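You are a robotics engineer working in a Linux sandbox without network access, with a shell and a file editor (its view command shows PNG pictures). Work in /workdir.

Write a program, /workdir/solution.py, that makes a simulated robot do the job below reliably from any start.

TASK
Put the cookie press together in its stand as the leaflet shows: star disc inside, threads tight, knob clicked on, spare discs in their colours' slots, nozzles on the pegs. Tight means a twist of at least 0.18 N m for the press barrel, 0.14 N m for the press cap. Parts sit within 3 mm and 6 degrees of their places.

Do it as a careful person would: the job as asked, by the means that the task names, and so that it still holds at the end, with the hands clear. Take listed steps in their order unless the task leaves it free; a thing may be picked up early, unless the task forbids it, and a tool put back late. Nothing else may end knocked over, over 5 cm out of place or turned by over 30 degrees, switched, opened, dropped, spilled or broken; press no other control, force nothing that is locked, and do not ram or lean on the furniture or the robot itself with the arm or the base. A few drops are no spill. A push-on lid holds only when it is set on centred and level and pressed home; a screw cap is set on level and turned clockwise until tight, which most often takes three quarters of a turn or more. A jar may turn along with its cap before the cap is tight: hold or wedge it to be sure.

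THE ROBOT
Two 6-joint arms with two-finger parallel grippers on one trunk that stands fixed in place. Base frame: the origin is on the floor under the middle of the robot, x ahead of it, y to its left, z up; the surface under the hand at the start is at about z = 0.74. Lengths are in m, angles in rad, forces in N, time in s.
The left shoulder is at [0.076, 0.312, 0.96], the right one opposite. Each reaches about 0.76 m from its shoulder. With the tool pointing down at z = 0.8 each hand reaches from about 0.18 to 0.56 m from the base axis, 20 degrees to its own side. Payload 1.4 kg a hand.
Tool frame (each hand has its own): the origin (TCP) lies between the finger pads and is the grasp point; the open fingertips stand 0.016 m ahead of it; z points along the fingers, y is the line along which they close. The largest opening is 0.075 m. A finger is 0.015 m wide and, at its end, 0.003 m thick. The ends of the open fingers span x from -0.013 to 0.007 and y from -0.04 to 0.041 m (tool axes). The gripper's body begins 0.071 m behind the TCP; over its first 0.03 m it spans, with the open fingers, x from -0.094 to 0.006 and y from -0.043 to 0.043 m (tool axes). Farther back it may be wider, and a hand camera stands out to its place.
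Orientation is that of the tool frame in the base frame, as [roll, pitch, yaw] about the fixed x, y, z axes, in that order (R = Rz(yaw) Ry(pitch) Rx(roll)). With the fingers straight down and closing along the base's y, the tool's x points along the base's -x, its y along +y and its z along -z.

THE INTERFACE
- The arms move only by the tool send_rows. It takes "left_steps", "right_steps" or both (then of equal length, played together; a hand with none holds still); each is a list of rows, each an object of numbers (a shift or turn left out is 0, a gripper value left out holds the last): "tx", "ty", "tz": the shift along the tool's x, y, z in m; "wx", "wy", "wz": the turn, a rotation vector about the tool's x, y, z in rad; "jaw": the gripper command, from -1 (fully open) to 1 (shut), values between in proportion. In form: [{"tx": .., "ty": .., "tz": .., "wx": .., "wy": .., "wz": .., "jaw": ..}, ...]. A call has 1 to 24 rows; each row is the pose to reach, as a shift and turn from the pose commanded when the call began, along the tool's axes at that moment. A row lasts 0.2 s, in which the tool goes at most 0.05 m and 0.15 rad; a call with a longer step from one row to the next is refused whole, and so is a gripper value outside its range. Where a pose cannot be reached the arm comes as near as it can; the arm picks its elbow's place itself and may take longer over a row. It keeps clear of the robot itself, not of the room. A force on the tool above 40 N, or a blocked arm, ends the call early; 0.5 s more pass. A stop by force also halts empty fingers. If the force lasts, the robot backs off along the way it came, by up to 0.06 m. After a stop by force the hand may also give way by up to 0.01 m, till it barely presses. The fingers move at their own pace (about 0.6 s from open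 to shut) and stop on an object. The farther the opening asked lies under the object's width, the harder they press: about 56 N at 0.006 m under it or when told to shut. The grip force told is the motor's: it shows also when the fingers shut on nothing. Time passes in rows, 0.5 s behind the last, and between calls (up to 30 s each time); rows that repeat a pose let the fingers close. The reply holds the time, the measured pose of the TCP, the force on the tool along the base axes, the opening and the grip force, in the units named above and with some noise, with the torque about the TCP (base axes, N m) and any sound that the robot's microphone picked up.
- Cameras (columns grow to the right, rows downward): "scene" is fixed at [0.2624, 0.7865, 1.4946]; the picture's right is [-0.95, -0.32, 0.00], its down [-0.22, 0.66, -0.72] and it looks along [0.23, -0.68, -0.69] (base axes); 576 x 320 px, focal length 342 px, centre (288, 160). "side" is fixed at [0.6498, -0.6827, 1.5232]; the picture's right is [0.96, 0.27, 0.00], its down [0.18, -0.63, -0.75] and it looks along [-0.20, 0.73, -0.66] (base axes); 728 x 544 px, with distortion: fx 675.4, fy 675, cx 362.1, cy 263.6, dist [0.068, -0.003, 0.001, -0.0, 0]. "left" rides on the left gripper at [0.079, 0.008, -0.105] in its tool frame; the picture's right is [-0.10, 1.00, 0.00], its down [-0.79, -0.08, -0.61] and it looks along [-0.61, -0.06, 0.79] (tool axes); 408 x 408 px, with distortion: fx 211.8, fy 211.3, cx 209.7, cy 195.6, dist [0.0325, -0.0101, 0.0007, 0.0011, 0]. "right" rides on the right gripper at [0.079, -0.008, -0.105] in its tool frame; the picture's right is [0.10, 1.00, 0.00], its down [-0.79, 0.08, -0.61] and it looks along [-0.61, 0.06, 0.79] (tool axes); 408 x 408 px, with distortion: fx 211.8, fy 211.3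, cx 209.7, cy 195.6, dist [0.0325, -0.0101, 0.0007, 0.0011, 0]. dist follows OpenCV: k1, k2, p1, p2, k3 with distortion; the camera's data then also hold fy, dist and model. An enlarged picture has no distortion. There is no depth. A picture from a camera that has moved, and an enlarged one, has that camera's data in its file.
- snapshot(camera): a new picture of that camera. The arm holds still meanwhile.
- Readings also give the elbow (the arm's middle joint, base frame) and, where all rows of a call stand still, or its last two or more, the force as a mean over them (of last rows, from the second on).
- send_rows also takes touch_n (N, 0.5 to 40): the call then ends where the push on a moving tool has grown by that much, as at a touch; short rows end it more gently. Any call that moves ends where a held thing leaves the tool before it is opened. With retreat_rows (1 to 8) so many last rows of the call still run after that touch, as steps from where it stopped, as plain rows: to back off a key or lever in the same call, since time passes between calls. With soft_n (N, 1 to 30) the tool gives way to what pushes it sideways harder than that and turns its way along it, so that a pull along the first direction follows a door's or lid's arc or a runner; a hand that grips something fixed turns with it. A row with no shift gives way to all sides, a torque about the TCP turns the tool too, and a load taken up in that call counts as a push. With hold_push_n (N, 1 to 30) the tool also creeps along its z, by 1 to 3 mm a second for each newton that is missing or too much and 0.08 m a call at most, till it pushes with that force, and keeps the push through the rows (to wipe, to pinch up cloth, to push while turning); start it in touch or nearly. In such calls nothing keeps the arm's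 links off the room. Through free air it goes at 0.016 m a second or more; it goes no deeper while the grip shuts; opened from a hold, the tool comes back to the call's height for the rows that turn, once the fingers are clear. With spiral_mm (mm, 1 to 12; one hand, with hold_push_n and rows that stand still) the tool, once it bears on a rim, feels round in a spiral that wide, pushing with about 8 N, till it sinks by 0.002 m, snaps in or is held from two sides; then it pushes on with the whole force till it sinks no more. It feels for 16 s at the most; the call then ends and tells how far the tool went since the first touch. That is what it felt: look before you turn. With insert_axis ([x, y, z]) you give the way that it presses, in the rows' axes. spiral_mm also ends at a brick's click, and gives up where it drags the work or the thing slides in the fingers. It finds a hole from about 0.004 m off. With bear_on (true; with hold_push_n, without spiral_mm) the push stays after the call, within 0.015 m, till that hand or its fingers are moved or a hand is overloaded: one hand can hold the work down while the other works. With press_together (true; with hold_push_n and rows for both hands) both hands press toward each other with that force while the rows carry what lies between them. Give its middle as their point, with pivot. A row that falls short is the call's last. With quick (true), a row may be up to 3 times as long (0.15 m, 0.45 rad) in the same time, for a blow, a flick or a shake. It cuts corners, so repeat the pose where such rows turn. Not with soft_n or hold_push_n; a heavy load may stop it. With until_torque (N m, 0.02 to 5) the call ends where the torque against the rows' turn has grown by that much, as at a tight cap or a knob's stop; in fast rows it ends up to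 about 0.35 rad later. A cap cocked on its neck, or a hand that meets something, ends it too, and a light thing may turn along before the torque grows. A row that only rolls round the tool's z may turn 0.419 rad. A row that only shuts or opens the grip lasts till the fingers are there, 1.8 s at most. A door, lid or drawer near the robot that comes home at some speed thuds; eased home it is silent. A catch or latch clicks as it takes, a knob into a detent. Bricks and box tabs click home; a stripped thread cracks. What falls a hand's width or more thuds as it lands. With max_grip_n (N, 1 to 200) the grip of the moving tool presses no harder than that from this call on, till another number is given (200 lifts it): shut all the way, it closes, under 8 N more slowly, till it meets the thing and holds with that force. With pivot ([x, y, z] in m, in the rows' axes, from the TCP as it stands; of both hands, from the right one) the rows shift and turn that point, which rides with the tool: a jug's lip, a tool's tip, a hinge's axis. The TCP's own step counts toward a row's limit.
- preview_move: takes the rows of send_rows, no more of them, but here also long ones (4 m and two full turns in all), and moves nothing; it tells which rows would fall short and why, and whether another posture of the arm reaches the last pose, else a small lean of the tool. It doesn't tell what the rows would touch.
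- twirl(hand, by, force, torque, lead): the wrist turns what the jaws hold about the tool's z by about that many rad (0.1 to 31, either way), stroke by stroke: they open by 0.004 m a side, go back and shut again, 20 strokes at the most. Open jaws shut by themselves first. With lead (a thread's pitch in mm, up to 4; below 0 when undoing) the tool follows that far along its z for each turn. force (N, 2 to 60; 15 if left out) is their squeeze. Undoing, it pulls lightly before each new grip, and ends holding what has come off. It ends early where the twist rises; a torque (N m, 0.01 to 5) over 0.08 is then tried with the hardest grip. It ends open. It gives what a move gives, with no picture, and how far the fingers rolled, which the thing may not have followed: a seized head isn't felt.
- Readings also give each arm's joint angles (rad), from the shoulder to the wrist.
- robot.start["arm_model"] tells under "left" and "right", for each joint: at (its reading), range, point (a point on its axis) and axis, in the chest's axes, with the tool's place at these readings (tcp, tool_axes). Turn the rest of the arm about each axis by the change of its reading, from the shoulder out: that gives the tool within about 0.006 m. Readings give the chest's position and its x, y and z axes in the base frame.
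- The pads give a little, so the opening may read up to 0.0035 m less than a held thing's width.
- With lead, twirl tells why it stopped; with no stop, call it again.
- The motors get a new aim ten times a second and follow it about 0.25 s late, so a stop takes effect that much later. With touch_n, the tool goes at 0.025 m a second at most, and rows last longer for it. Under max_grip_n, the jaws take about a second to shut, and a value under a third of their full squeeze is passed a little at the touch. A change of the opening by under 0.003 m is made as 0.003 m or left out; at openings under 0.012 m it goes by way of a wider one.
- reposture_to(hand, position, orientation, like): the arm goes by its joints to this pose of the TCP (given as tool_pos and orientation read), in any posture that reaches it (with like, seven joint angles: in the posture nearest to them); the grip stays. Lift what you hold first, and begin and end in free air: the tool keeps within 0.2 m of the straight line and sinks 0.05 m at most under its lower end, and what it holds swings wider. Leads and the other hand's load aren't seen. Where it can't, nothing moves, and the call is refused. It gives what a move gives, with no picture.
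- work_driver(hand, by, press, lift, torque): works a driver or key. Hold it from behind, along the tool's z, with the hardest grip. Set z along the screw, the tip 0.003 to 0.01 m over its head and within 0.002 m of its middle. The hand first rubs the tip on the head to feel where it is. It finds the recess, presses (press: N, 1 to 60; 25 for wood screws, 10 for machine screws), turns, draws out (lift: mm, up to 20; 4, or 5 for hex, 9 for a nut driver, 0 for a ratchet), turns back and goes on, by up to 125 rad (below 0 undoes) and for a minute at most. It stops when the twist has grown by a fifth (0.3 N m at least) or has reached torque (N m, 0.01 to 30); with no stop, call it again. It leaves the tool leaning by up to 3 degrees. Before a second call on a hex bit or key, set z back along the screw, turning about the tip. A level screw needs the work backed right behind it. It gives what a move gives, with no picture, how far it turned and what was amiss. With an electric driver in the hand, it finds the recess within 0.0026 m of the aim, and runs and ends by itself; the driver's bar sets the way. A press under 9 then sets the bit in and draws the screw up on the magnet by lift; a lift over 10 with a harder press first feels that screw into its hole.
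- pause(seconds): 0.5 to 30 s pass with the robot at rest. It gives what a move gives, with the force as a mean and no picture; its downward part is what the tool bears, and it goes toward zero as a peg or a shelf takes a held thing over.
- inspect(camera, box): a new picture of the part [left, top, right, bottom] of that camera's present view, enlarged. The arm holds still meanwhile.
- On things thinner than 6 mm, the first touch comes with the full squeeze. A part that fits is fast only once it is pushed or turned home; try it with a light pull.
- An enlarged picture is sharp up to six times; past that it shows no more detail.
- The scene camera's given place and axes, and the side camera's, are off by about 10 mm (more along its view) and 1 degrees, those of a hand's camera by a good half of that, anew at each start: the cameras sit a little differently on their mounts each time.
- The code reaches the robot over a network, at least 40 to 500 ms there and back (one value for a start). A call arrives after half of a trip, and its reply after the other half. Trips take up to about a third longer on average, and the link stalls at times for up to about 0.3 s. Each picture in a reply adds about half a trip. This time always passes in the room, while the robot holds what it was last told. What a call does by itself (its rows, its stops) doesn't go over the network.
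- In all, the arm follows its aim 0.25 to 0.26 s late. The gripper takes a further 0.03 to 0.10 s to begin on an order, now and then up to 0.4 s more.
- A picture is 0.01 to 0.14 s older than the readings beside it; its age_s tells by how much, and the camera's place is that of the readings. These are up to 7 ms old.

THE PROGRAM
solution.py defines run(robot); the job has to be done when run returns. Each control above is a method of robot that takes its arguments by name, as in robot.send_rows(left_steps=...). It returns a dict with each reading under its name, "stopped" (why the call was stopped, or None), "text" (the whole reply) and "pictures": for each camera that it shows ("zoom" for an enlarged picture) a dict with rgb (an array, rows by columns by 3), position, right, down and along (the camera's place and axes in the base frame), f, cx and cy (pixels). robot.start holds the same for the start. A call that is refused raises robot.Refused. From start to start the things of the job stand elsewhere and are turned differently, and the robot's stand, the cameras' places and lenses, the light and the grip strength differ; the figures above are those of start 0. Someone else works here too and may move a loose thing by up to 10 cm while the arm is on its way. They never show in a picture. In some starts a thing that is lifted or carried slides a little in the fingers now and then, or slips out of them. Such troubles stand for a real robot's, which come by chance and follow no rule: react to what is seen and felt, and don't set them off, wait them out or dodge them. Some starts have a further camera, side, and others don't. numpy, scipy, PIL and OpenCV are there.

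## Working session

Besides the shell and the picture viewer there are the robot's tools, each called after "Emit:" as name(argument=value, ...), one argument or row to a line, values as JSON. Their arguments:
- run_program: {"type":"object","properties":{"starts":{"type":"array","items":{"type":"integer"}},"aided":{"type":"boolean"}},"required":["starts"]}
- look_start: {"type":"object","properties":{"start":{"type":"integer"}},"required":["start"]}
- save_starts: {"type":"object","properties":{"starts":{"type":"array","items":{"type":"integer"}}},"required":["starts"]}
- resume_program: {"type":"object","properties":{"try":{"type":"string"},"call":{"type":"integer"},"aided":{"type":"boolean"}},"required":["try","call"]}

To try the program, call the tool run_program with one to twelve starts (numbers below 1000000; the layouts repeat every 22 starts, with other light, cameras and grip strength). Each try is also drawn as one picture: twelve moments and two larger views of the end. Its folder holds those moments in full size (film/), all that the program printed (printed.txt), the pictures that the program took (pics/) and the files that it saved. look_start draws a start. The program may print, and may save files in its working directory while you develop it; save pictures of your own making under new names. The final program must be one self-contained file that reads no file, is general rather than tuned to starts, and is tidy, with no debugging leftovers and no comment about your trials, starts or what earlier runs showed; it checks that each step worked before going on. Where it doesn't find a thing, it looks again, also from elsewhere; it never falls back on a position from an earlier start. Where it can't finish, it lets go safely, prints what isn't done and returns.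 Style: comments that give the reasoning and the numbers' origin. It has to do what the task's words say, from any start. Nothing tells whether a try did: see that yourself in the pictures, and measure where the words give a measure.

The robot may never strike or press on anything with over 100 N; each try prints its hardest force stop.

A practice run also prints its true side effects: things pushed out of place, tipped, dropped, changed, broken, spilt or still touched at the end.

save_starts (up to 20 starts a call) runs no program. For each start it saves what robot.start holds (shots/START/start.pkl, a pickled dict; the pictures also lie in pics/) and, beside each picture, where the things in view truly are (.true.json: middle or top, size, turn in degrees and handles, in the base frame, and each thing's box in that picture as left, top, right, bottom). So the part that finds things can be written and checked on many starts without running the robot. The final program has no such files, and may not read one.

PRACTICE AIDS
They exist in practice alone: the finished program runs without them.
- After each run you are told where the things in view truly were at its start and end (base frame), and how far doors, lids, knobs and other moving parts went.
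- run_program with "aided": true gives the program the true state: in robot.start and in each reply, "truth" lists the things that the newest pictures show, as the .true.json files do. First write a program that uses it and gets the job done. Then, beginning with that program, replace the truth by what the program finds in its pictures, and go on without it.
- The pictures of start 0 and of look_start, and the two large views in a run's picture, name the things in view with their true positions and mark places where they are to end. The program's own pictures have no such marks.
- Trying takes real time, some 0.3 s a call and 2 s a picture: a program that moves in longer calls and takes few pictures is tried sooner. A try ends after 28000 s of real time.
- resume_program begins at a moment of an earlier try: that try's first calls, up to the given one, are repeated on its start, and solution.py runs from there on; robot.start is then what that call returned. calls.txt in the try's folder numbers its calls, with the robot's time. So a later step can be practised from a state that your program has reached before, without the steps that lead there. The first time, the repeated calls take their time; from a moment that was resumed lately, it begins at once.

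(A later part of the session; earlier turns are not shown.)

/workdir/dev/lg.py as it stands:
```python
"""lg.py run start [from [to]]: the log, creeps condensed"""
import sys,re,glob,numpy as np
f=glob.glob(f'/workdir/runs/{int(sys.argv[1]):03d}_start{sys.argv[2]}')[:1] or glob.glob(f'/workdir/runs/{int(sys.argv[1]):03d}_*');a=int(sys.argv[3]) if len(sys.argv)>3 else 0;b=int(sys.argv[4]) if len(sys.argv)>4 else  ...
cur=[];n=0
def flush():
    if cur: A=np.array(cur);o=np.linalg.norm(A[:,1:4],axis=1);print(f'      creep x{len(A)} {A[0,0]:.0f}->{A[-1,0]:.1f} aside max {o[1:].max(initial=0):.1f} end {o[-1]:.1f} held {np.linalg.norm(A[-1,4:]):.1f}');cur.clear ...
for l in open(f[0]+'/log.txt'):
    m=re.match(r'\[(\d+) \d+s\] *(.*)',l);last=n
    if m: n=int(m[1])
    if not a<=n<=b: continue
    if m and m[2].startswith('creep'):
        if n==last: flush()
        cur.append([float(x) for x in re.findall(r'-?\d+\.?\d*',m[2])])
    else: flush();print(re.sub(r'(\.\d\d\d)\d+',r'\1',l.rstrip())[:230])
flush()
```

```bash
cd /workdir; python3 dev/lg.py 26 2
```

```text
[383 475s] CHECKPOINT plunger
[383 475s] plan plunger 0.175 R9/30 (0.42,0.05,t0)
[386 483s] spot plunger 0.843 126 [ 2.1 0.5 0.6 -0.5 0.8 -0. ]
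      creep x5 18->0.1 aside max 3.3 end 0.9 held 0.0
[391 487s] spot plunger 0.833 126 [-0. -0.2 -0.1 0. 0.1 -0. ]
      creep x18 26->-0.0 aside max 12.7 end 0.7 held 0.0
[410 504s] gripped 0.008 0.009 33.9
[412 506s] spot plunger 0.800 115 [-1.1 -0.9 0.8 -0.4 1.4 -0. ]
[412 506s] plan plunger 0.166 (0.42,0.05,t0)
[414 510s] spot plunger 0.797 119 [-0.4 -0.3 0.2 0. 0.2 -0. ]
[415 510s] spot stand 0.856 136 [-1.4 0.3 0.8 -0.1 -0.1 0.1]
[416 510s] spot barrel 0.889 125 [ 0.6 0.1 -0. -0. 0.1 -0. ]
[416 510s] askew [ 3.4 5.9 -96.6 0.8 -1.3 0.5]
[418 512s] spot plunger 0.833 119 [-0.2 -0.1 0.3 0.2 -0.2 0. ]
[419 512s] spot stand 0.829 124 [-1. 0.3 0.7 -0.1 -0.1 0.1]
[420 512s] spot barrel 0.916 128 [ 0.6 0.1 -0.2 -0.1 0. -0. ]
[420 512s] askew [ 1.1 2.6 -99.4 0.1 -0.4 0.3]
      creep x5 11->-0.2 aside max 2.6 end 0.2 held 0.0
      creep x13 94->84.1 aside max 2.6 end 2.6 held 4.7
[436 526s] left 0.078
[437 526s] spot plunger 0.848 112 [-1. -0.7 0.7 0.1 0. 0. ]
[437 526s] plunger [0.437, 0.049, 0.9] y105.0 t4 | barrel [0.438, 0.05, 0.806] y154.0 t1 | stand [0.438, 0.05, 0.756] y15.0 t0
[438 528s] CHECKPOINT stalled
[440 529s] push 0 at [ 1. 2.1 80.1] [ 0.9 -0.7 -0. ] F [-3.1 -2.9 -1.3] plunger [0.44, 0.052, 0.901] y105.0 t2 | barrel [0.439, 0.052, 0.807] y154.0 t3
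[442 531s] push 1.5 at [ 1.2 2.1 79.8] [ 0.7 -0.5 -0. ] F [-0.2 0.6 2. ] plunger [0.441, 0.053, 0.901] y105.0 t2 | barrel [0.44, 0.052, 0.807] y154.0 t3
[444 532s] push 3.0 at [ 1. 1.9 79.2] [ 0.6 -0.5 -0. ] F [-0.7 -1.1 4.3] plunger [0.441, 0.053, 0.901] y105.0 t2 | barrel [0.44, 0.052, 0.807] y154.0 t3
[446 533s] push 4.5 at [ 0.7 1.5 78.7] [ 0.6 -0.3 0. ] F [-2.3 -2.7 4.1] plunger [0.441, 0.052, 0.901] y105.0 t2 | barrel [0.44, 0.052, 0.807] y154.0 t3
[448 534s] push 6.0 at [ 0.6 1.3 78.2] [ 0.5 -0.2 0. ] F [-0.4 -0.1 6.8] plunger [0.441, 0.052, 0.901] y105.0 t2 | barrel [0.44, 0.052, 0.807] y154.0 t3
[450 535s] push 7.5 at [-0.3 1.8 77.8] [ 0.5 -0.2 0.1] F [-0.4 -0.7 9.7] plunger [0.441, 0.052, 0.901] y105.0 t2 | barrel [0.439, 0.052, 0.807] y154.0 t3
[452 537s] push 9.0 at [-0.4 1.2 76.9] [ 0.4 -0.1 0. ] F [-1. -0.4 9.5] plunger [0.441, 0.052, 0.901] y105.0 t2 | barrel [0.439, 0.051, 0.807] y155.0 t3
[454 538s] push 10.5 at [-1. 1.1 76.4] [ 0.4 -0. 0.1] F [ 0.1 -0.1 13. ] plunger [0.44, 0.052, 0.901] y105.0 t2 | barrel [0.439, 0.051, 0.806] y155.0 t2
[456 539s] push 12.0 at [-2.3 0.4 75.3] [0.3 0.2 0.1] F [-2.2 -3.7 11.8] plunger [0.44, 0.052, 0.901] y105.0 t2 | barrel [0.439, 0.051, 0.806] y155.0 t2
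[458 540s] push 12.0 at [-1.8 0.2 75.4] [0.3 0.1 0.1] F [-0.9 -1.2 14.4] plunger [0.44, 0.052, 0.901] y105.0 t2 | barrel [0.439, 0.051, 0.806] y155.0 t2
[460 543s] spot plunger 0.844 119 [-0.4 -0.1 0.3 0.1 -0. -0. ]
[460 543s] plunger [0.44, 0.052, 0.901] y105.0 t2 | barrel [0.439, 0.051, 0.806] y155.0 t2 | stand [0.438, 0.05, 0.756] y15.0 t0
[464 548s] CHECKPOINT cap
[464 548s] plan cap 0.237 L58/-15 (0.42,0.05,t0)
[467 556s] spot cap 0.893 96 [ 0.1 -0.9 -0.7 0.4 0.2 0. ]
      creep x5 18->-0.4 aside max 2.9 end 1.4 held 0.0
[472 560s] spot cap 0.881 96 [-0. -0. 0.1 0.1 -0.2 -0. ]
      creep x7 25->-0.9 aside max 2.3 end 0.6 held 0.0
[480 568s] gripped 0.056 0.058 24.7
[482 569s] spot cap 0.703 102 [1.2 0.4 2.7 0.1 0.1 0. ]
[482 569s] plan cap 0.071 (0.42,0.05,t0)
[482 569s] Traceback (most recent call last):
  File "solution.py", line 1557, in g
    try: f(_R)
         ~^^^^
  File "solution.py", line 1632, in run
    put(job,'plunger',.004);put(job,'cap',.012)
                            ~~~^^^^^^^^^^^^^^^^
  File "solution.py", line 1625, in put
    arm=job.bring(target);tool,point=h.line_up(arm,target,seat.entry,seat.guides)
                                     ~~~~~~~~~^^^^^^^^^^^^^^^^^^^^^^^^^^^^^^^^^^^
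  File "solution.py", line 1441, in line_up
    self.bench.go(arm, arm.model.solve(shift(z=entry + 0.018) @ goal.pose @ inverse(arm.held.pose)))
    ~~~~~~~~~~~~~^^^^^^^^^^^^^^^^^^^^^^^^^^^^^^^^^^^^^^^^^^^^^^^^^^^^^^^^^^^^^^^^^^^^^^^^^^^^^^^^^^^
  File "solution.py", line 1076, in go
    arm.follow(self.route(arm, goal, max(arm.width, width or 0)), 0.045, width)
               ~~~~~~~~~~^^^^^^^^^^^^^^^^^^^^^^^^^^^^^^^^^^^^^^^
  File "solution.py", line 1071, in route
    raise Setback(f"no free way for the {arm.side} arm")
<run_path>.Setback: no free way for the left arm

[482 569s] real 422 in calls 115
```

```bash
cd /workdir; ls; ls src dev runs; wc -l src/*.py
```

```text
dev
pics
runs
shots
solution.py
src
start0
dev:
__pycache__
base.py
build.py
cams6.pkl
hooks.py
kin0.py
lag.py
lg.py
lib.py
m.png
m1.png
m1.py
m2.py
m3.py
m4.py
mont.py
pt.py
standfit.py
summ.py
t1.py
t10.py
t11.py
t12.py
t13.py
t14.py
t15.py
t16.py
t17.py
t18.py
t19.py
t2.py
t3.py
t4.py
t5.py
t6.py
t7.py
t8.py
t9.py
util.py
vis0.py
vw.py
world.py

runs:
003_start2
004_start2
005_start2
006_start2
007_start2
008_start2
009_start2
010_start2
011_start2
012_start2
013_start2
014_start2
015_start0
016_start13
016_start3
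016_start5
016_start7
017_start2
018_start1
018_start2
018_start4
019_start2
020_start1
020_start2
020_start4
021_start1
021_start2
022_start2
023_start2
024_start2
025_start2
026_start2

src:
00_head.py
10_shapes.py
15_parts.py
20_vision.py
30_arm.py
40_bench.py
45_calibration.py
60_planner.py
70_hands.py
80_job.py
  117 src/00_head.py
  212 src/10_shapes.py
   70 src/15_parts.py
  224 src/20_vision.py
  365 src/30_arm.py
  104 src/40_bench.py
   78 src/45_calibration.py
  181 src/60_planner.py
  120 src/70_hands.py
   52 src/80_job.py
 1523 total
```

```bash
cd /workdir; cat src/00_head.py src/10_shapes.py src/15_parts.py
```

```text
"""Put the cookie press together in its stand, in the order of the leaflet."""
import itertools
from dataclasses import dataclass
from functools import cached_property

import cv2
import numpy as np
from scipy.optimize import least_squares
from scipy.sparse.csgraph import dijkstra
from scipy.spatial import ConvexHull
from scipy.spatial.transform import Rotation

MM = 1e-3
DEG = np.pi / 180
TABLE = 0.74  # height of the table top, from the robot's description
UP = np.array([0.0, 0.0, 1.0])


class Setback(Exception):
    """A step did not work out; it may be worth another go."""


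# --------------------------------------------------------------------------
# Poses. All are 4x4 matrices, and all helpers also take stacks of them.
# --------------------------------------------------------------------------

def unit(v):
    return v / np.maximum(np.linalg.norm(v, axis=-1, keepdims=True), 1e-12)


def dot(a, b):
    return np.einsum("...i,...i", a, b)


def shift(x=0.0, y=0.0, z=0.0):
    pose = np.tile(np.eye(4), np.broadcast(x, y, z).shape + (1, 1))
    pose[..., 0, 3], pose[..., 1, 3], pose[..., 2, 3] = x, y, z
    return pose


def plane_turn(i, j, angle):
    pose = np.tile(np.eye(4), np.shape(angle) + (1, 1))
    pose[..., i, i] = pose[..., j, j] = np.cos(angle)
    pose[..., j, i] = np.sin(angle)
    pose[..., i, j] = -np.sin(angle)
    return pose


def rx(angle):
    return plane_turn(1, 2, angle)


def ry(angle):
    return plane_turn(2, 0, angle)


def rz(angle):
    return plane_turn(0, 1, angle)


def inverse(pose):
    return np.linalg.inv(pose)


def rotate(pose, vectors):
    return vectors @ np.swapaxes(pose[..., :3, :3], -1, -2)


def carry(pose, points):
    """Points given in a pose's frame, in the frame that the pose is in."""
    points = np.asarray(points, float)
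    origin = pose[..., :3, 3] if points.ndim == 1 else pose[..., None, :3, 3]
    return rotate(pose, points) + origin


def nudge(pose, step):
    """The pose shifted by step[:3] and turned about its origin by step[3:]."""
    step = np.asarray(step, float)
    turn = Rotation.from_rotvec(step[..., 3:]).as_matrix()
    moved = np.broadcast_to(pose, np.broadcast_shapes(pose.shape, turn.shape[:-2] + (4, 4))).copy()
    moved[..., :3, :3] = turn @ pose[..., :3, :3]
    moved[..., :3, 3] += step[..., :3]
    return moved


def step_between(start, end):
    """The step that nudges one pose onto another."""
    turn = Rotation.from_matrix(end[..., :3, :3] @ np.swapaxes(start[..., :3, :3], -1, -2))
    return np.concatenate([end[..., :3, 3] - start[..., :3, 3], turn.as_rotvec()], axis=-1)


def about(pivot):
    """Matrix from a step that turns about a pivot to the same step about the origin."""
    matrix = np.eye(6)
    matrix[:3, 3:] = np.cross(np.eye(3), pivot)
    return matrix


def swing(a, b):
    """Rotation vector of the shortest turn from direction a to direction b."""
    axis = np.cross(a, b)
    return unit(axis) * np.arctan2(np.linalg.norm(axis, axis=-1), dot(a, b))[..., None]


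def angle_between(a, b):
    return np.arccos(np.clip(dot(unit(a), unit(b)), -1, 1))


def heading(pose):
    return np.arctan2(pose[..., 1, 0], pose[..., 0, 0])


def spread(across, height, tilt, spin):
    """Standard deviations of a pose, from millimetres and degrees."""
    return np.array([across * MM, across * MM, height * MM, tilt * DEG, tilt * DEG, spin * DEG])


# --------------------------------------------------------------------------
# Shapes: edges to match in pictures, convex solids that hide and obstruct.
# The builders take millimetres and degrees.
# --------------------------------------------------------------------------

class Solid:
    """A convex body; one can see through it along a bore about its z axis."""

    def __init__(self, corners, bore=0.0):
        hull = ConvexHull(np.asarray(corners, float) * MM)
        self.corners = hull.points[hull.vertices]
        self.faces = hull.points[hull.simplices]
        self.planes = np.unique(hull.equations.round(6), axis=0)
        self.middle = (self.corners.min(0) + self.corners.max(0)) / 2
        self.radius = np.linalg.norm(self.corners - self.middle, axis=1).max()
        self.bore = bore * MM

    def distance(self, points):
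        """Signed distance; off a corner it errs on the near, safe side."""
        return (self.planes[:, :3] @ points.T + self.planes[:, 3:]).max(0)

    def hides(self, eye, points):
        # Shrunk by 0.6 mm, so that a body does not hide its own rounded edges.
        outside = self.planes[:, :3] @ eye + self.planes[:, 3] + 0.6 * MM
        rate = (points - eye) @ self.planes[:, :3].T + 1e-12
        enter = np.where(rate < 0, -outside / rate, 0).max(1).clip(0, 1)
        leave = np.where(rate > 0, -outside / rate, 1).min(1).clip(0, 1)
        hidden = enter < leave
        if self.bore:
            off_axis = [np.hypot(*(eye + (points - eye) * t[:, None]).T[:2]) for t in (enter, leave)]
            hidden &= np.maximum(*off_axis) > self.bore + 0.6 * MM
        return hidden

    def skin(self, pitch):
        """Points all over the surface, about a pitch apart."""
        points = []
        for a, b, c in self.faces:
            n = int(2 * max(map(np.linalg.norm, (a - b, b - c, c - a))) / pitch) + 1
            i, j = np.triu_indices(n + 1)
            points.append(a + np.outer(i / n, b - a) + np.outer(1 - j / n, c - a))
        points = np.vstack(points)
        # In each cell keep the point on the most faces, so the edges survive.
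        faces = (np.abs(points @ self.planes[:, :3].T + self.planes[:, 3]) < 1e-5).sum(1)
        points = points[np.argsort(-faces, kind="stable")]
        _, first = np.unique((points / pitch).round(), axis=0, return_index=True)
        return np.unique(np.vstack([self.corners, points[first]]).round(6), axis=0)


def polygon(radius, sides, x=0.0, y=0.0):
    angles = np.arange(sides) * 2 * np.pi / sides
    return np.c_[x + radius * np.cos(angles), y + radius * np.sin(angles)]


def rectangle(length, width, x=0.0, y=0.0):
    return np.array([(-1, -1), (1, -1), (1, 1), (-1, 1)]) * (length / 2, width / 2) + (x, y)


def prism(outline, low, high, bore=0.0):
    return Solid([(*corner, z) for corner in outline for z in (low, high)], bore)


def turned(profile, bore=0.0, x=0.0, y=0.0):
    """A solid of revolution from (radius, height) pairs."""
    return Solid([(*corner, z) for r, z in profile for corner in polygon(r, 16, x, y)], bore)


def edge_rows(points, along, face_a, face_b, fillet=0.0):
    """Rows of: the fillet's centre, the edge's direction, both normals, fillet."""
    points, along, face_a, face_b = np.broadcast_arrays(points, along, face_a, face_b)
    centres = points - fillet * (face_a + face_b) / (1 + dot(face_a, face_b))[:, None]
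    return np.c_[centres * MM, along, face_a, face_b, np.full(len(points), fillet * MM)]


def level_edges(points, outward, z, faces, fillet):
    """`faces` are the slopes of the two normals: 0 is outward, 90 is up."""
    outward = np.c_[outward, np.zeros(len(points))]
    a, b = (outward * np.cos(slope * DEG) + UP * np.sin(slope * DEG) for slope in faces)
    return edge_rows(np.c_[points, np.full(len(points), z)], np.cross(UP, outward), a, b, fillet)


def strew(a, b, pitch):
    a, b = np.asarray(a, float), np.asarray(b, float)
    count = max(1, round(np.linalg.norm(b - a) / pitch))
    return a + np.outer((np.arange(count) + 0.7) / (count + 0.4), b - a)


def rim(outline, z, faces, fillet=0.0, pitch=5.0):
    rows = []
    for a, b in zip(outline, np.roll(outline, -1, axis=0)):
        points = strew(a, b, pitch)
        outward = np.tile(unit(b - a)[::-1] * (1, -1), (len(points), 1))
        rows.append(level_edges(points, outward, z, faces, fillet))
    return np.vstack(rows)


def circle(radius, z, faces, fillet=0.0, count=36, x=0.0, y=0.0):
    return level_edges(polygon(radius, count, x, y), polygon(1, count), z, faces, fillet)


def uprights(outline, low, high, fillet=0.0, pitch=5.0):
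    outward = np.c_[unit(np.roll(outline, -1, axis=0) - outline)[:, ::-1] * (1, -1), np.zeros(len(outline))]
    return np.vstack([
        edge_rows(strew((*corner, low), (*corner, high), pitch), UP, outward[i - 1], outward[i], fillet)
        for i, corner in enumerate(outline)])


def flank(low, high, pitch=3.5, x=0.0, y=0.0):
    """A cone between two (radius, height) pairs; its outline depends on the eye."""
    points = strew(low, high, pitch)
    normal = unit(np.subtract(high, low))[::-1] * (1, -1)
    return np.c_[points * MM, np.tile([*normal, x * MM, y * MM], (len(points), 1))]


TOP, BOTTOM, FOOT = (0, 90), (-90, 0), (0, 0)  # the faces that meet in an edge
ON_TOP, UNDERNEATH = (90, 90), (-90, -90)


class Shape:
    def __init__(self, solids, edges=(), flanks=()):
        self.solids = solids
        self.edges = np.vstack([np.zeros((0, 13)), *edges])
        self.flanks = np.vstack([np.zeros((0, 6)), *flanks])
        self.corners = np.vstack([solid.corners for solid in solids])
        self.middle = (self.corners.min(0) + self.corners.max(0)) / 2
        self.radius = np.linalg.norm(self.corners - self.middle, axis=1).max()

    @cached_property
    def skin(self):
        return np.vstack([solid.skin(np.clip(solid.radius / 3.5, 5 * MM, 25 * MM)) for solid in self.solids])

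    def outline(self, eye):
        """Points and directions of the edges that are turned toward an eye."""
        centre, along, a, b, fillet = np.split(self.edges, [3, 6, 9, 12], axis=1)
        sight = unit(eye - centre)
        sees_a, sees_b = dot(a, sight) > 0.03, dot(b, sight) > 0.03
        grazing = unit(np.cross(along, sight))
        grazing *= np.sign(dot(grazing, a + b))[:, None]
        both = sees_a & sees_b
        points = centre + fillet * np.where(both[:, None], unit(a + b), grazing)
        # A well rounded edge shows only where it is the silhouette.
        shown = (sees_a | sees_b) & ~(both & (fillet[:, 0] > 2 * MM))
        points, directions = [points[shown]], [along[shown]]

        r, z, out, up, x, y = self.flanks.T
        cosine = (out * r - up * (eye[2] - z)) / (out * np.hypot(eye[0] - x, eye[1] - y) + 1e-9)
        for side in (-1, 1):
            angle = np.arctan2(eye[1] - y, eye[0] - x) + side * np.arccos(cosine.clip(-1, 1))
            cos, sin = np.cos(angle), np.sin(angle)
            points.append(np.c_[x + r * cos, y + r * sin, z][np.abs(cosine) < 1])
            directions.append(np.c_[-up * cos, -up * sin, out][np.abs(cosine) < 1])
        return np.vstack(points), np.vstack(directions)


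@dataclass(eq=False)
class Thing:
    name: str
    shape: Shape
    pose: np.ndarray

    def at(self, pose):
        return Thing(self.name, self.shape, pose)

    @property
    def middle(self):
        return carry(self.pose, self.shape.middle)

    @property
    def axis(self):
        return self.pose[:3, 2]

    @property
    def corners(self):
        return carry(self.pose, self.shape.corners)

    def hides(self, eye, points):
        back = inverse(self.pose)
        eye, points = carry(back, eye), carry(back, points)
        rays = unit(points - eye)
        hidden = np.zeros(len(points), bool)
        for solid in self.shape.solids:
            to_middle = solid.middle - eye
            near = to_middle @ to_middle - (rays @ to_middle).clip(0) ** 2 < solid.radius ** 2
            if near.any():
                hidden[near] |= solid.hides(eye, points[near])
        return hidden

    def distance(self, points, limit):
        """Signed distance of points from the thing, cut off at a limit."""
        result = np.full(len(points), limit)
        offset = points - self.middle
        close = np.flatnonzero(dot(offset, offset) < (self.shape.radius + limit) ** 2)
        local = carry(inverse(self.pose), points[close])
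        for solid in self.shape.solids if len(close) else ():
            inside = ((local > solid.corners.min(0) - limit) & (local < solid.corners.max(0) + limit)).all(1)
            if inside.any():
                result[close[inside]] = np.minimum(result[close[inside]], solid.distance(local[inside]))
        return result


def room_about(shape, poses, obstacles, limit=0.03):
    """Distance from the table and the obstacles for each pose of a shape."""
    room = (carry(poses, shape.corners)[..., 2].min(1) - TABLE).clip(None, limit)
    middles = carry(poses, shape.middle)
    for thing in obstacles:
        close = thing.distance(middles, shape.radius + limit) < shape.radius + limit
        if close.any():
            points = carry(poses[close], shape.skin)
            distances = thing.distance(points.reshape(-1, 3), limit).reshape(len(points), -1)
            room[close] = np.minimum(room[close], distances.min(1))
    return room


# --------------------------------------------------------------------------
# The things of the job, measured in enlarged pictures. A part's z axis points
# up when it is assembled, and its origin is at the middle of its lower end.
# --------------------------------------------------------------------------

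DECK = 18.0  # top of the stand's plate
PEGS = [(-60, -24), (-105, -24), (-85, 26)]
SLOT_X, SLOT_YS = 88.0, (33, 0, -33)


def stand_shape():
    plate, wall = rectangle(260, 110), polygon(41.1, 6)
    solids = [prism(plate, 0, DECK), prism(wall, DECK - 2, 26, bore=33)]
    # An edge in a shaded corner shows half a millimetre up the wall.
    edges = [rim(plate, DECK - 0.4, TOP, 1.2, 10), rim(rectangle(259, 109), -0.4, FOOT, pitch=20),
             rim(wall, 26, TOP), rim(wall, DECK + 0.5, FOOT, pitch=10),
             rim(polygon(36.5, 6), 26, (180, 90)), rim(polygon(34.2, 6), DECK + 0.5, (180, 180), pitch=10)]
    flanks = []
    for y in SLOT_YS:
        holder = rectangle(55.1, 10.2, SLOT_X, y)
        solids.append(prism(holder, DECK - 2, 32))
        edges += [rim(holder, 32, TOP, pitch=6), rim(holder, DECK + 0.5, FOOT, pitch=6), uprights(holder, DECK, 32)]
    for x, y in PEGS:
        profile = [(8.3, DECK), (8.3, 27.3), (5.5, 30.5)]
        solids.append(turned(profile, x=x, y=y))
        edges += [circle(5.5, 30.5, (40, 90), count=12, x=x, y=y), circle(8.3, DECK, FOOT, count=14, x=x, y=y)]
        flanks += [flank(low, high, 3, x, y) for low, high in zip(profile, profile[1:])]
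    return Shape(solids, edges, flanks)


def board_shape(slotted):
    """A drying board; the slotted one has three disc holders and a trivet."""
    slab = rectangle(210, 210)
    solids, edges = [prism(slab, 0, 10)], [rim(slab, 10, TOP, 1, 10), rim(slab, 0.5, FOOT, pitch=20)]
    for y in (-20, 20, 60) if slotted else ():
        holder = rectangle(55.1, 10.2, 55, y)
        solids.append(prism(holder, 8, 24))
        edges += [rim(holder, 24, TOP, pitch=10), rim(holder, 10, FOOT, pitch=10)]
    return Shape(solids + slotted * [turned([(18, 8), (18, 19.5)], x=58, y=-70)], edges)


STAND = stand_shape()
PLAIN_BOARD, SLOTTED_BOARD = board_shape(False), board_shape(True)
HEXAGON = polygon(33.5, 6)
RING = Shape([prism(HEXAGON, 3, 20, bore=26.6), prism(HEXAGON, 0, 4, bore=19.3)],
             [rim(HEXAGON, 20, TOP, 0.5), rim(HEXAGON, 0, BOTTOM, 0.5), uprights(HEXAGON, 0, 20, 2.1),
              circle(26.6, 20, ON_TOP), circle(19.3, 3.5, ON_TOP, count=24), circle(19.3, 0, UNDERNEATH)])
DISC = Shape([turned([(23.5, 0), (23.5, 2)])],
             [circle(23.5, 2, TOP, 0.4, count=48), circle(23.5, 0, BOTTOM, 0.4, count=48)])
NOZZLE = Shape([turned([(12.5, 0), (12.5, 14), (4.5, 42)])],
               [circle(12.5, 0, BOTTOM, count=24), circle(12.5, 14, (0, 16), 3, count=24),
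                circle(3.2, 42, ON_TOP, count=8), circle(9.8, 0.5, UNDERNEATH, count=18)],
               [flank((12.5, 0), (12.5, 14)), flank((12.5, 14), (4.5, 42))])
BARREL = Shape([turned([(24, 0), (24, 85)], bore=21)],
               [circle(r, end - up * chamfer, (up * a, up * b)) for end, up in ((0, -1), (85, 1))
                for r, chamfer, a, b in ((24, 1, 0, 45), (23, 0, 45, 90), (22, 0, 90, 90), (21, 1, 135, 135))],
               [flank((24, 3), (24, 82), 4)])
PLUNGER = Shape([turned([(18.5, 0), (20.5, 2), (20.5, 12)]), turned([(4.5, 10), (4.5, 110), (2.8, 112.5)])],
                [circle(20.4, 12, TOP, 0.5), circle(20.5, 2, (-45, 0)), circle(18.5, 0, (-90, -45), count=18),
                 circle(2.9, 112.5, (35, 90), count=8), circle(4.5, 110, (0, 35), count=10)],
                [flank((20.5, 2), (20.5, 12)), flank((4.5, 12), (4.5, 110))])
CAP = Shape([turned([(29, 0), (29, 15), (27, 17)])],
            [circle(27, 17, (45, 90)), circle(28.7, 15.3, (0, 45)), circle(28.7, 0, BOTTOM),
             circle(5.25, 17, ON_TOP, count=16), circle(26, 0, UNDERNEATH)],
            [flank((28.7, 0), (28.7, 15.3))])
KNOB = Shape([turned([(11, 8), (19, 13), (19, 22.5), (18, 25), (15.5, 26)]), turned([(11, 0), (11, 10)])],
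             [circle(19, 26, TOP, 3.5), circle(19, 13, (-58, 0), 2.1), circle(11, 0, BOTTOM, count=20),
              circle(6.3, 0, UNDERNEATH, count=10)],
             [flank((19, 14), (19, 22.5)), flank((11, 0), (11, 8))])
```

```bash
cd /workdir; cat src/20_vision.py
```

```text
# --------------------------------------------------------------------------
# Matching shapes to pictures. The metal parts mirror the wood, so their
# colours say little; their edges, with their directions, say a lot.
# --------------------------------------------------------------------------

DIRECTIONS = 12  # edge directions told apart in the coarse search


class View:
    """An enlarged (so undistorted) picture, with the camera's pose."""

    def __init__(self, picture, pose, blockers=()):
        self.rgb = np.ascontiguousarray(picture["rgb"], np.uint8)
        self.focal = picture["f"]
        self.centre = np.array([picture["cx"], picture["cy"]]) - 0.5  # to array indices
        self.size = np.array(self.rgb.shape[1::-1])
        self.pose = pose
        self.blockers = list(blockers)  # the robot's links at that moment

    @property
    def eye(self):
        return self.pose[:3, 3]

    @cached_property
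    def tones(self):
        """Log colours: a step in them is a contrast, whatever the light."""
        return np.log(cv2.GaussianBlur(self.rgb.astype(np.float32), (0, 0), 0.8) + 25)

    @cached_property
    def slopes(self):
        """Gradient of the channel that changes most, and the grain's share of it."""
        tones = cv2.GaussianBlur(self.tones, (0, 0), 0.7)
        gx, gy = (cv2.Sobel(tones, -1, *order) / 8 for order in ((1, 0), (0, 1)))
        best = (gx ** 2 + gy ** 2).argmax(2)[..., None]
        gx, gy = (np.take_along_axis(g, best, 2)[..., 0] for g in (gx, gy))
        return gx, gy, max(float(np.median(np.hypot(gx, gy))), 0.003)

    @cached_property
    def edge_distances(self):
        """For each direction, the distance in pixels to the next such edge."""
        gx, gy, grain = self.slopes
        scaled = [(g / grain * 100).clip(-30000, 30000).astype(np.int16) for g in (gx, gy)]
        edges = cv2.Canny(*scaled, 250, 450, L2gradient=True) > 0
        sector = np.arctan2(gx, -gy) / np.pi * DIRECTIONS
        maps = []
        for k in range(DIRECTIONS):
            off = np.abs((sector - k + DIRECTIONS / 2) % DIRECTIONS - DIRECTIONS / 2)
            maps.append(cv2.distanceTransform(np.uint8(~(edges & (off < 1.2))), cv2.DIST_L2, 3))
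        return np.minimum(maps, 200)

    def project(self, points):
        local = (points - self.eye) @ self.pose[:3, :3]
        return local[..., :2] / np.maximum(local[..., 2:], 1e-3) * self.focal + self.centre

    def ray(self, pixels):
        flat = (np.asarray(pixels, float) - self.centre) / self.focal
        return rotate(self.pose, np.concatenate([flat, np.ones_like(flat[..., :1])], axis=-1))

    def drop(self, pixels, height):
        """Where the rays through pixels reach a height."""
        ray = self.ray(pixels)
        return self.eye + ray * (height - self.eye[2]) / np.minimum(ray[..., 2:], -1e-3)

    def frames(self, points, border=3):
        pixels = self.project(points)
        return ((pixels > border) & (pixels < self.size - 1 - border)).all(-1)

    def shows(self, points, things=()):
        shown = self.frames(points)
        for thing in (*things, *self.blockers):
            if shown.any():
                shown[shown] = ~thing.hides(self.eye, points[shown])
        return shown

    def scale(self, point):
        """Pixels per metre at a point."""
        return self.focal / max((point - self.eye) @ self.pose[:3, 2], 0.02)

    def sample(self, pixels):
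        pixels = pixels.astype(np.float32)
        return cv2.remap(self.tones, pixels[..., 0], pixels[..., 1], cv2.INTER_LINEAR,
                         borderMode=cv2.BORDER_REPLICATE)

    def colours(self, points):
        return np.exp(self.sample(self.project(points)[None])[0]) - 25

    def nearness(self, pixels, sectors, reach):
        """1 on an edge of the right direction, falling to 0 at `reach` pixels."""
        x = (pixels[..., 0] + 0.5).astype(np.int32).clip(0, self.size[0] - 1)
        y = (pixels[..., 1] + 0.5).astype(np.int32).clip(0, self.size[1] - 1)
        return (1 - (self.edge_distances[sectors, y, x] / np.float32(reach)) ** 2).clip(0)


def stitch(tiles):
    """One view from overlapping ones of the same camera pose, their exposures evened out."""
    focal = tiles[0].focal
    centre = np.max([view.centre * focal / view.focal for view in tiles], axis=0) - 8
    extent = np.max([(view.size - view.centre) * focal / view.focal for view in tiles], axis=0) - 8
    size = (centre + extent).astype(int)
    total, weights = np.zeros((*size[::-1], 3), np.float32), np.full((*size[::-1], 1), 1e-9, np.float32)
    gains = []
    for view in tiles:
        warp = np.c_[np.eye(2), -view.centre] * focal / view.focal + np.c_[np.zeros((2, 2)), centre]
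        rgb = cv2.warpAffine(np.float32(view.rgb), warp, size, borderMode=cv2.BORDER_REPLICATE)
        weight = cv2.warpAffine(np.float32(np.outer(*map(np.bartlett, view.size[::-1]))), warp, size)[..., None]
        shared = ((weight > 1e-3) & (weights > 1e-3))[..., 0]
        gains.append(np.median((total[shared] / weights[shared] + 1) / (rgb[shared] + 1), 0) if gains else np.ones(3))
        total += rgb * weight * np.float32(gains[-1])
        weights += weight
    rgb = (total / weights / np.median(gains, axis=0)).clip(0, 255)
    picture = {"rgb": rgb, "f": focal, "cx": centre[0] + 0.5, "cy": centre[1] + 0.5}
    return View(picture, tiles[0].pose, tiles[0].blockers)


class Trace:
    """The visible edges of a thing in one view, and how they move with it."""

    def __init__(self, view, thing, others=()):
        points, along = thing.shape.outline(carry(inverse(thing.pose), view.eye))
        points, along = carry(thing.pose, points), rotate(thing.pose, along)
        shown = view.shows(points, [thing, *others])
        points, along = points[shown], along[shown]
        self.view, self.count, self.points = view, len(points), points
        self.share = shown.mean() if len(shown) else 0.0
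        self.scale = view.scale(thing.middle)
        self.pixels = view.project(points)
        self.along = unit(view.project(points + 1e-5 * along) - self.pixels)
        self.across = self.along[:, ::-1] * (1, -1)
        angles = np.arctan2(self.along[:, 1], self.along[:, 0])
        self.sectors = np.round(angles / np.pi * DIRECTIONS).astype(int) % DIRECTIONS
        moves = [*np.eye(3), *(np.cross(axis, points - thing.middle) for axis in np.eye(3))]
        self.rates = np.stack([(view.project(points + 1e-6 * move) - self.pixels) * 1e6 for move in moves], -1)

    def offsets(self, reach):
        """Pixels across each edge to the likeliest step in the picture, or NaN."""
        steps = np.arange(-np.ceil(reach) - 1.5, np.ceil(reach) + 1.6, 0.5)
        line = self.pixels[:, None] + self.across[:, None] * steps[:, None]
        before, on, after = (self.view.sample(line + k * self.along[:, None]) for k in (-1.5, 0, 1.5))
        tones = (before + on + after) / 3
        slope = np.linalg.norm(tones[:, 3:] - tones[:, :-3], axis=2) / 1.5
        sideways = np.linalg.norm((after - before)[:, 1:-2] + (after - before)[:, 2:-1], axis=2) / 6
        steps = steps[2:-3] + 0.25
        left, peak, right = slope[:, :-2], slope[:, 1:-1], slope[:, 2:]
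        is_edge = (peak > left) & (peak >= right) & (peak > 3 * self.view.slopes[2])
        is_edge &= sideways[:, 1:-1] < 0.6 * peak
        merit = is_edge * np.minimum(peak, 0.1) ** 0.5 * np.exp(-1.4 * (steps / reach) ** 2)
        rows, best = np.arange(self.count), merit.argmax(1)
        left, peak, right = left[rows, best], peak[rows, best], right[rows, best]
        found = steps[best] + 0.25 * (left - right) / np.minimum(left - 2 * peak + right, -1e-9)
        return np.where(merit[rows, best] > 0, found, np.nan)


@dataclass
class Match:
    thing: Thing
    score: float  # share of the visible edge points that lie on an edge
    count: int  # visible edge points
    information: np.ndarray  # inverse covariance of a step about the middle


def displaced(thing, step):
    """The thing shifted, and turned about its middle."""
    middle = shift(*thing.shape.middle)
    return thing.at(nudge(thing.pose @ middle, step) @ inverse(middle))


def traces_of(views, thing, others):
    return [trace for trace in (Trace(view, thing, others) for view in views) if trace.count >= 6]


def rough_step(traces, freedom, rounds):
    """Shrinking random search for the step that lays the edges on the picture's."""
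    random = np.random.default_rng(0)
    rates = [(trace.rates @ freedom).astype(np.float32) for trace in traces]
    sway = [np.sqrt((rate ** 2).sum((1, 2)).mean()) for rate in rates]  # pixels
    best, cover = np.zeros((1, freedom.shape[1])), np.eye(freedom.shape[1]) * 1.3
    for k in range(rounds):
        steps = best[random.integers(len(best), size=1200)] + random.normal(size=(1200, len(cover))) @ cover
        steps = np.vstack([best, steps]).astype(np.float32)
        merit = 0
        for trace, rate, pixels in zip(traces, rates, sway):
            moved = trace.pixels.astype(np.float32) + np.tensordot(steps, rate, (1, 2))
            merit = merit + trace.view.nearness(moved, trace.sectors, max(2.5, pixels * 0.6 ** (k + 1))).sum(1)
        merit = merit / sum(trace.count for trace in traces) - 0.004 * dot(steps, steps)
        best = steps[np.argsort(-merit)[:30]]
        cover = 0.6 * np.linalg.cholesky(np.cov(best.T) + 1e-4 * np.eye(len(cover))).T
    return best[:5].mean(0)


def match(views, thing, freedom, others=(), search=True):
    """Fit a thing's pose to pictures.

    `freedom` holds the standard deviations of the pose, or in its columns the
    steps, one standard deviation long, by which the thing may be off.
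    """
    freedom = np.diag(freedom) if np.ndim(freedom) == 1 else freedom
    step = np.zeros(freedom.shape[1])
    nothing = Match(thing, 0.0, 0, np.zeros((6, 6)))
    if search:
        traces = traces_of(views, thing, others)
        if not traces:
            return nothing
        step = rough_step(traces, freedom, 6).astype(float)
    for reach in (6, 4, 2.5, 2):
        traces = traces_of(views, displaced(thing, freedom @ step), others)
        if not traces:
            return nothing
        # The shapes are good to about 0.25 mm, edges are found to 0.6 pixels.
        blur = [np.hypot(0.6, 0.25 * MM * trace.scale) for trace in traces]
        offsets = np.concatenate([t.offsets(reach * max(1, b)) / b for t, b in zip(traces, blur)])
        rates = np.vstack([np.einsum("ni,nij->nj", t.across, t.rates) / b for t, b in zip(traces, blur)])
        found = np.isfinite(offsets)
        offsets, rates, start = offsets[found], rates[found], step
        lever = rates @ freedom
        for width in reach * np.array([0.8, 0.6, 0.45, 0.45, 0.45]):
            misfit = offsets - lever @ (step - start)
            # Neighbours along an edge err together, so four count as one.
            weight = 0.25 / (1 + (misfit / width) ** 2) ** 2
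            normal = lever.T * weight @ lever + np.eye(len(step))
            step = step + np.linalg.solve(normal, lever.T @ (weight * misfit) - step)
    score = np.exp(-0.25 * misfit ** 2).sum() / len(found)
    return Match(displaced(thing, freedom @ step), score, len(found), rates.T * weight @ rates)
```

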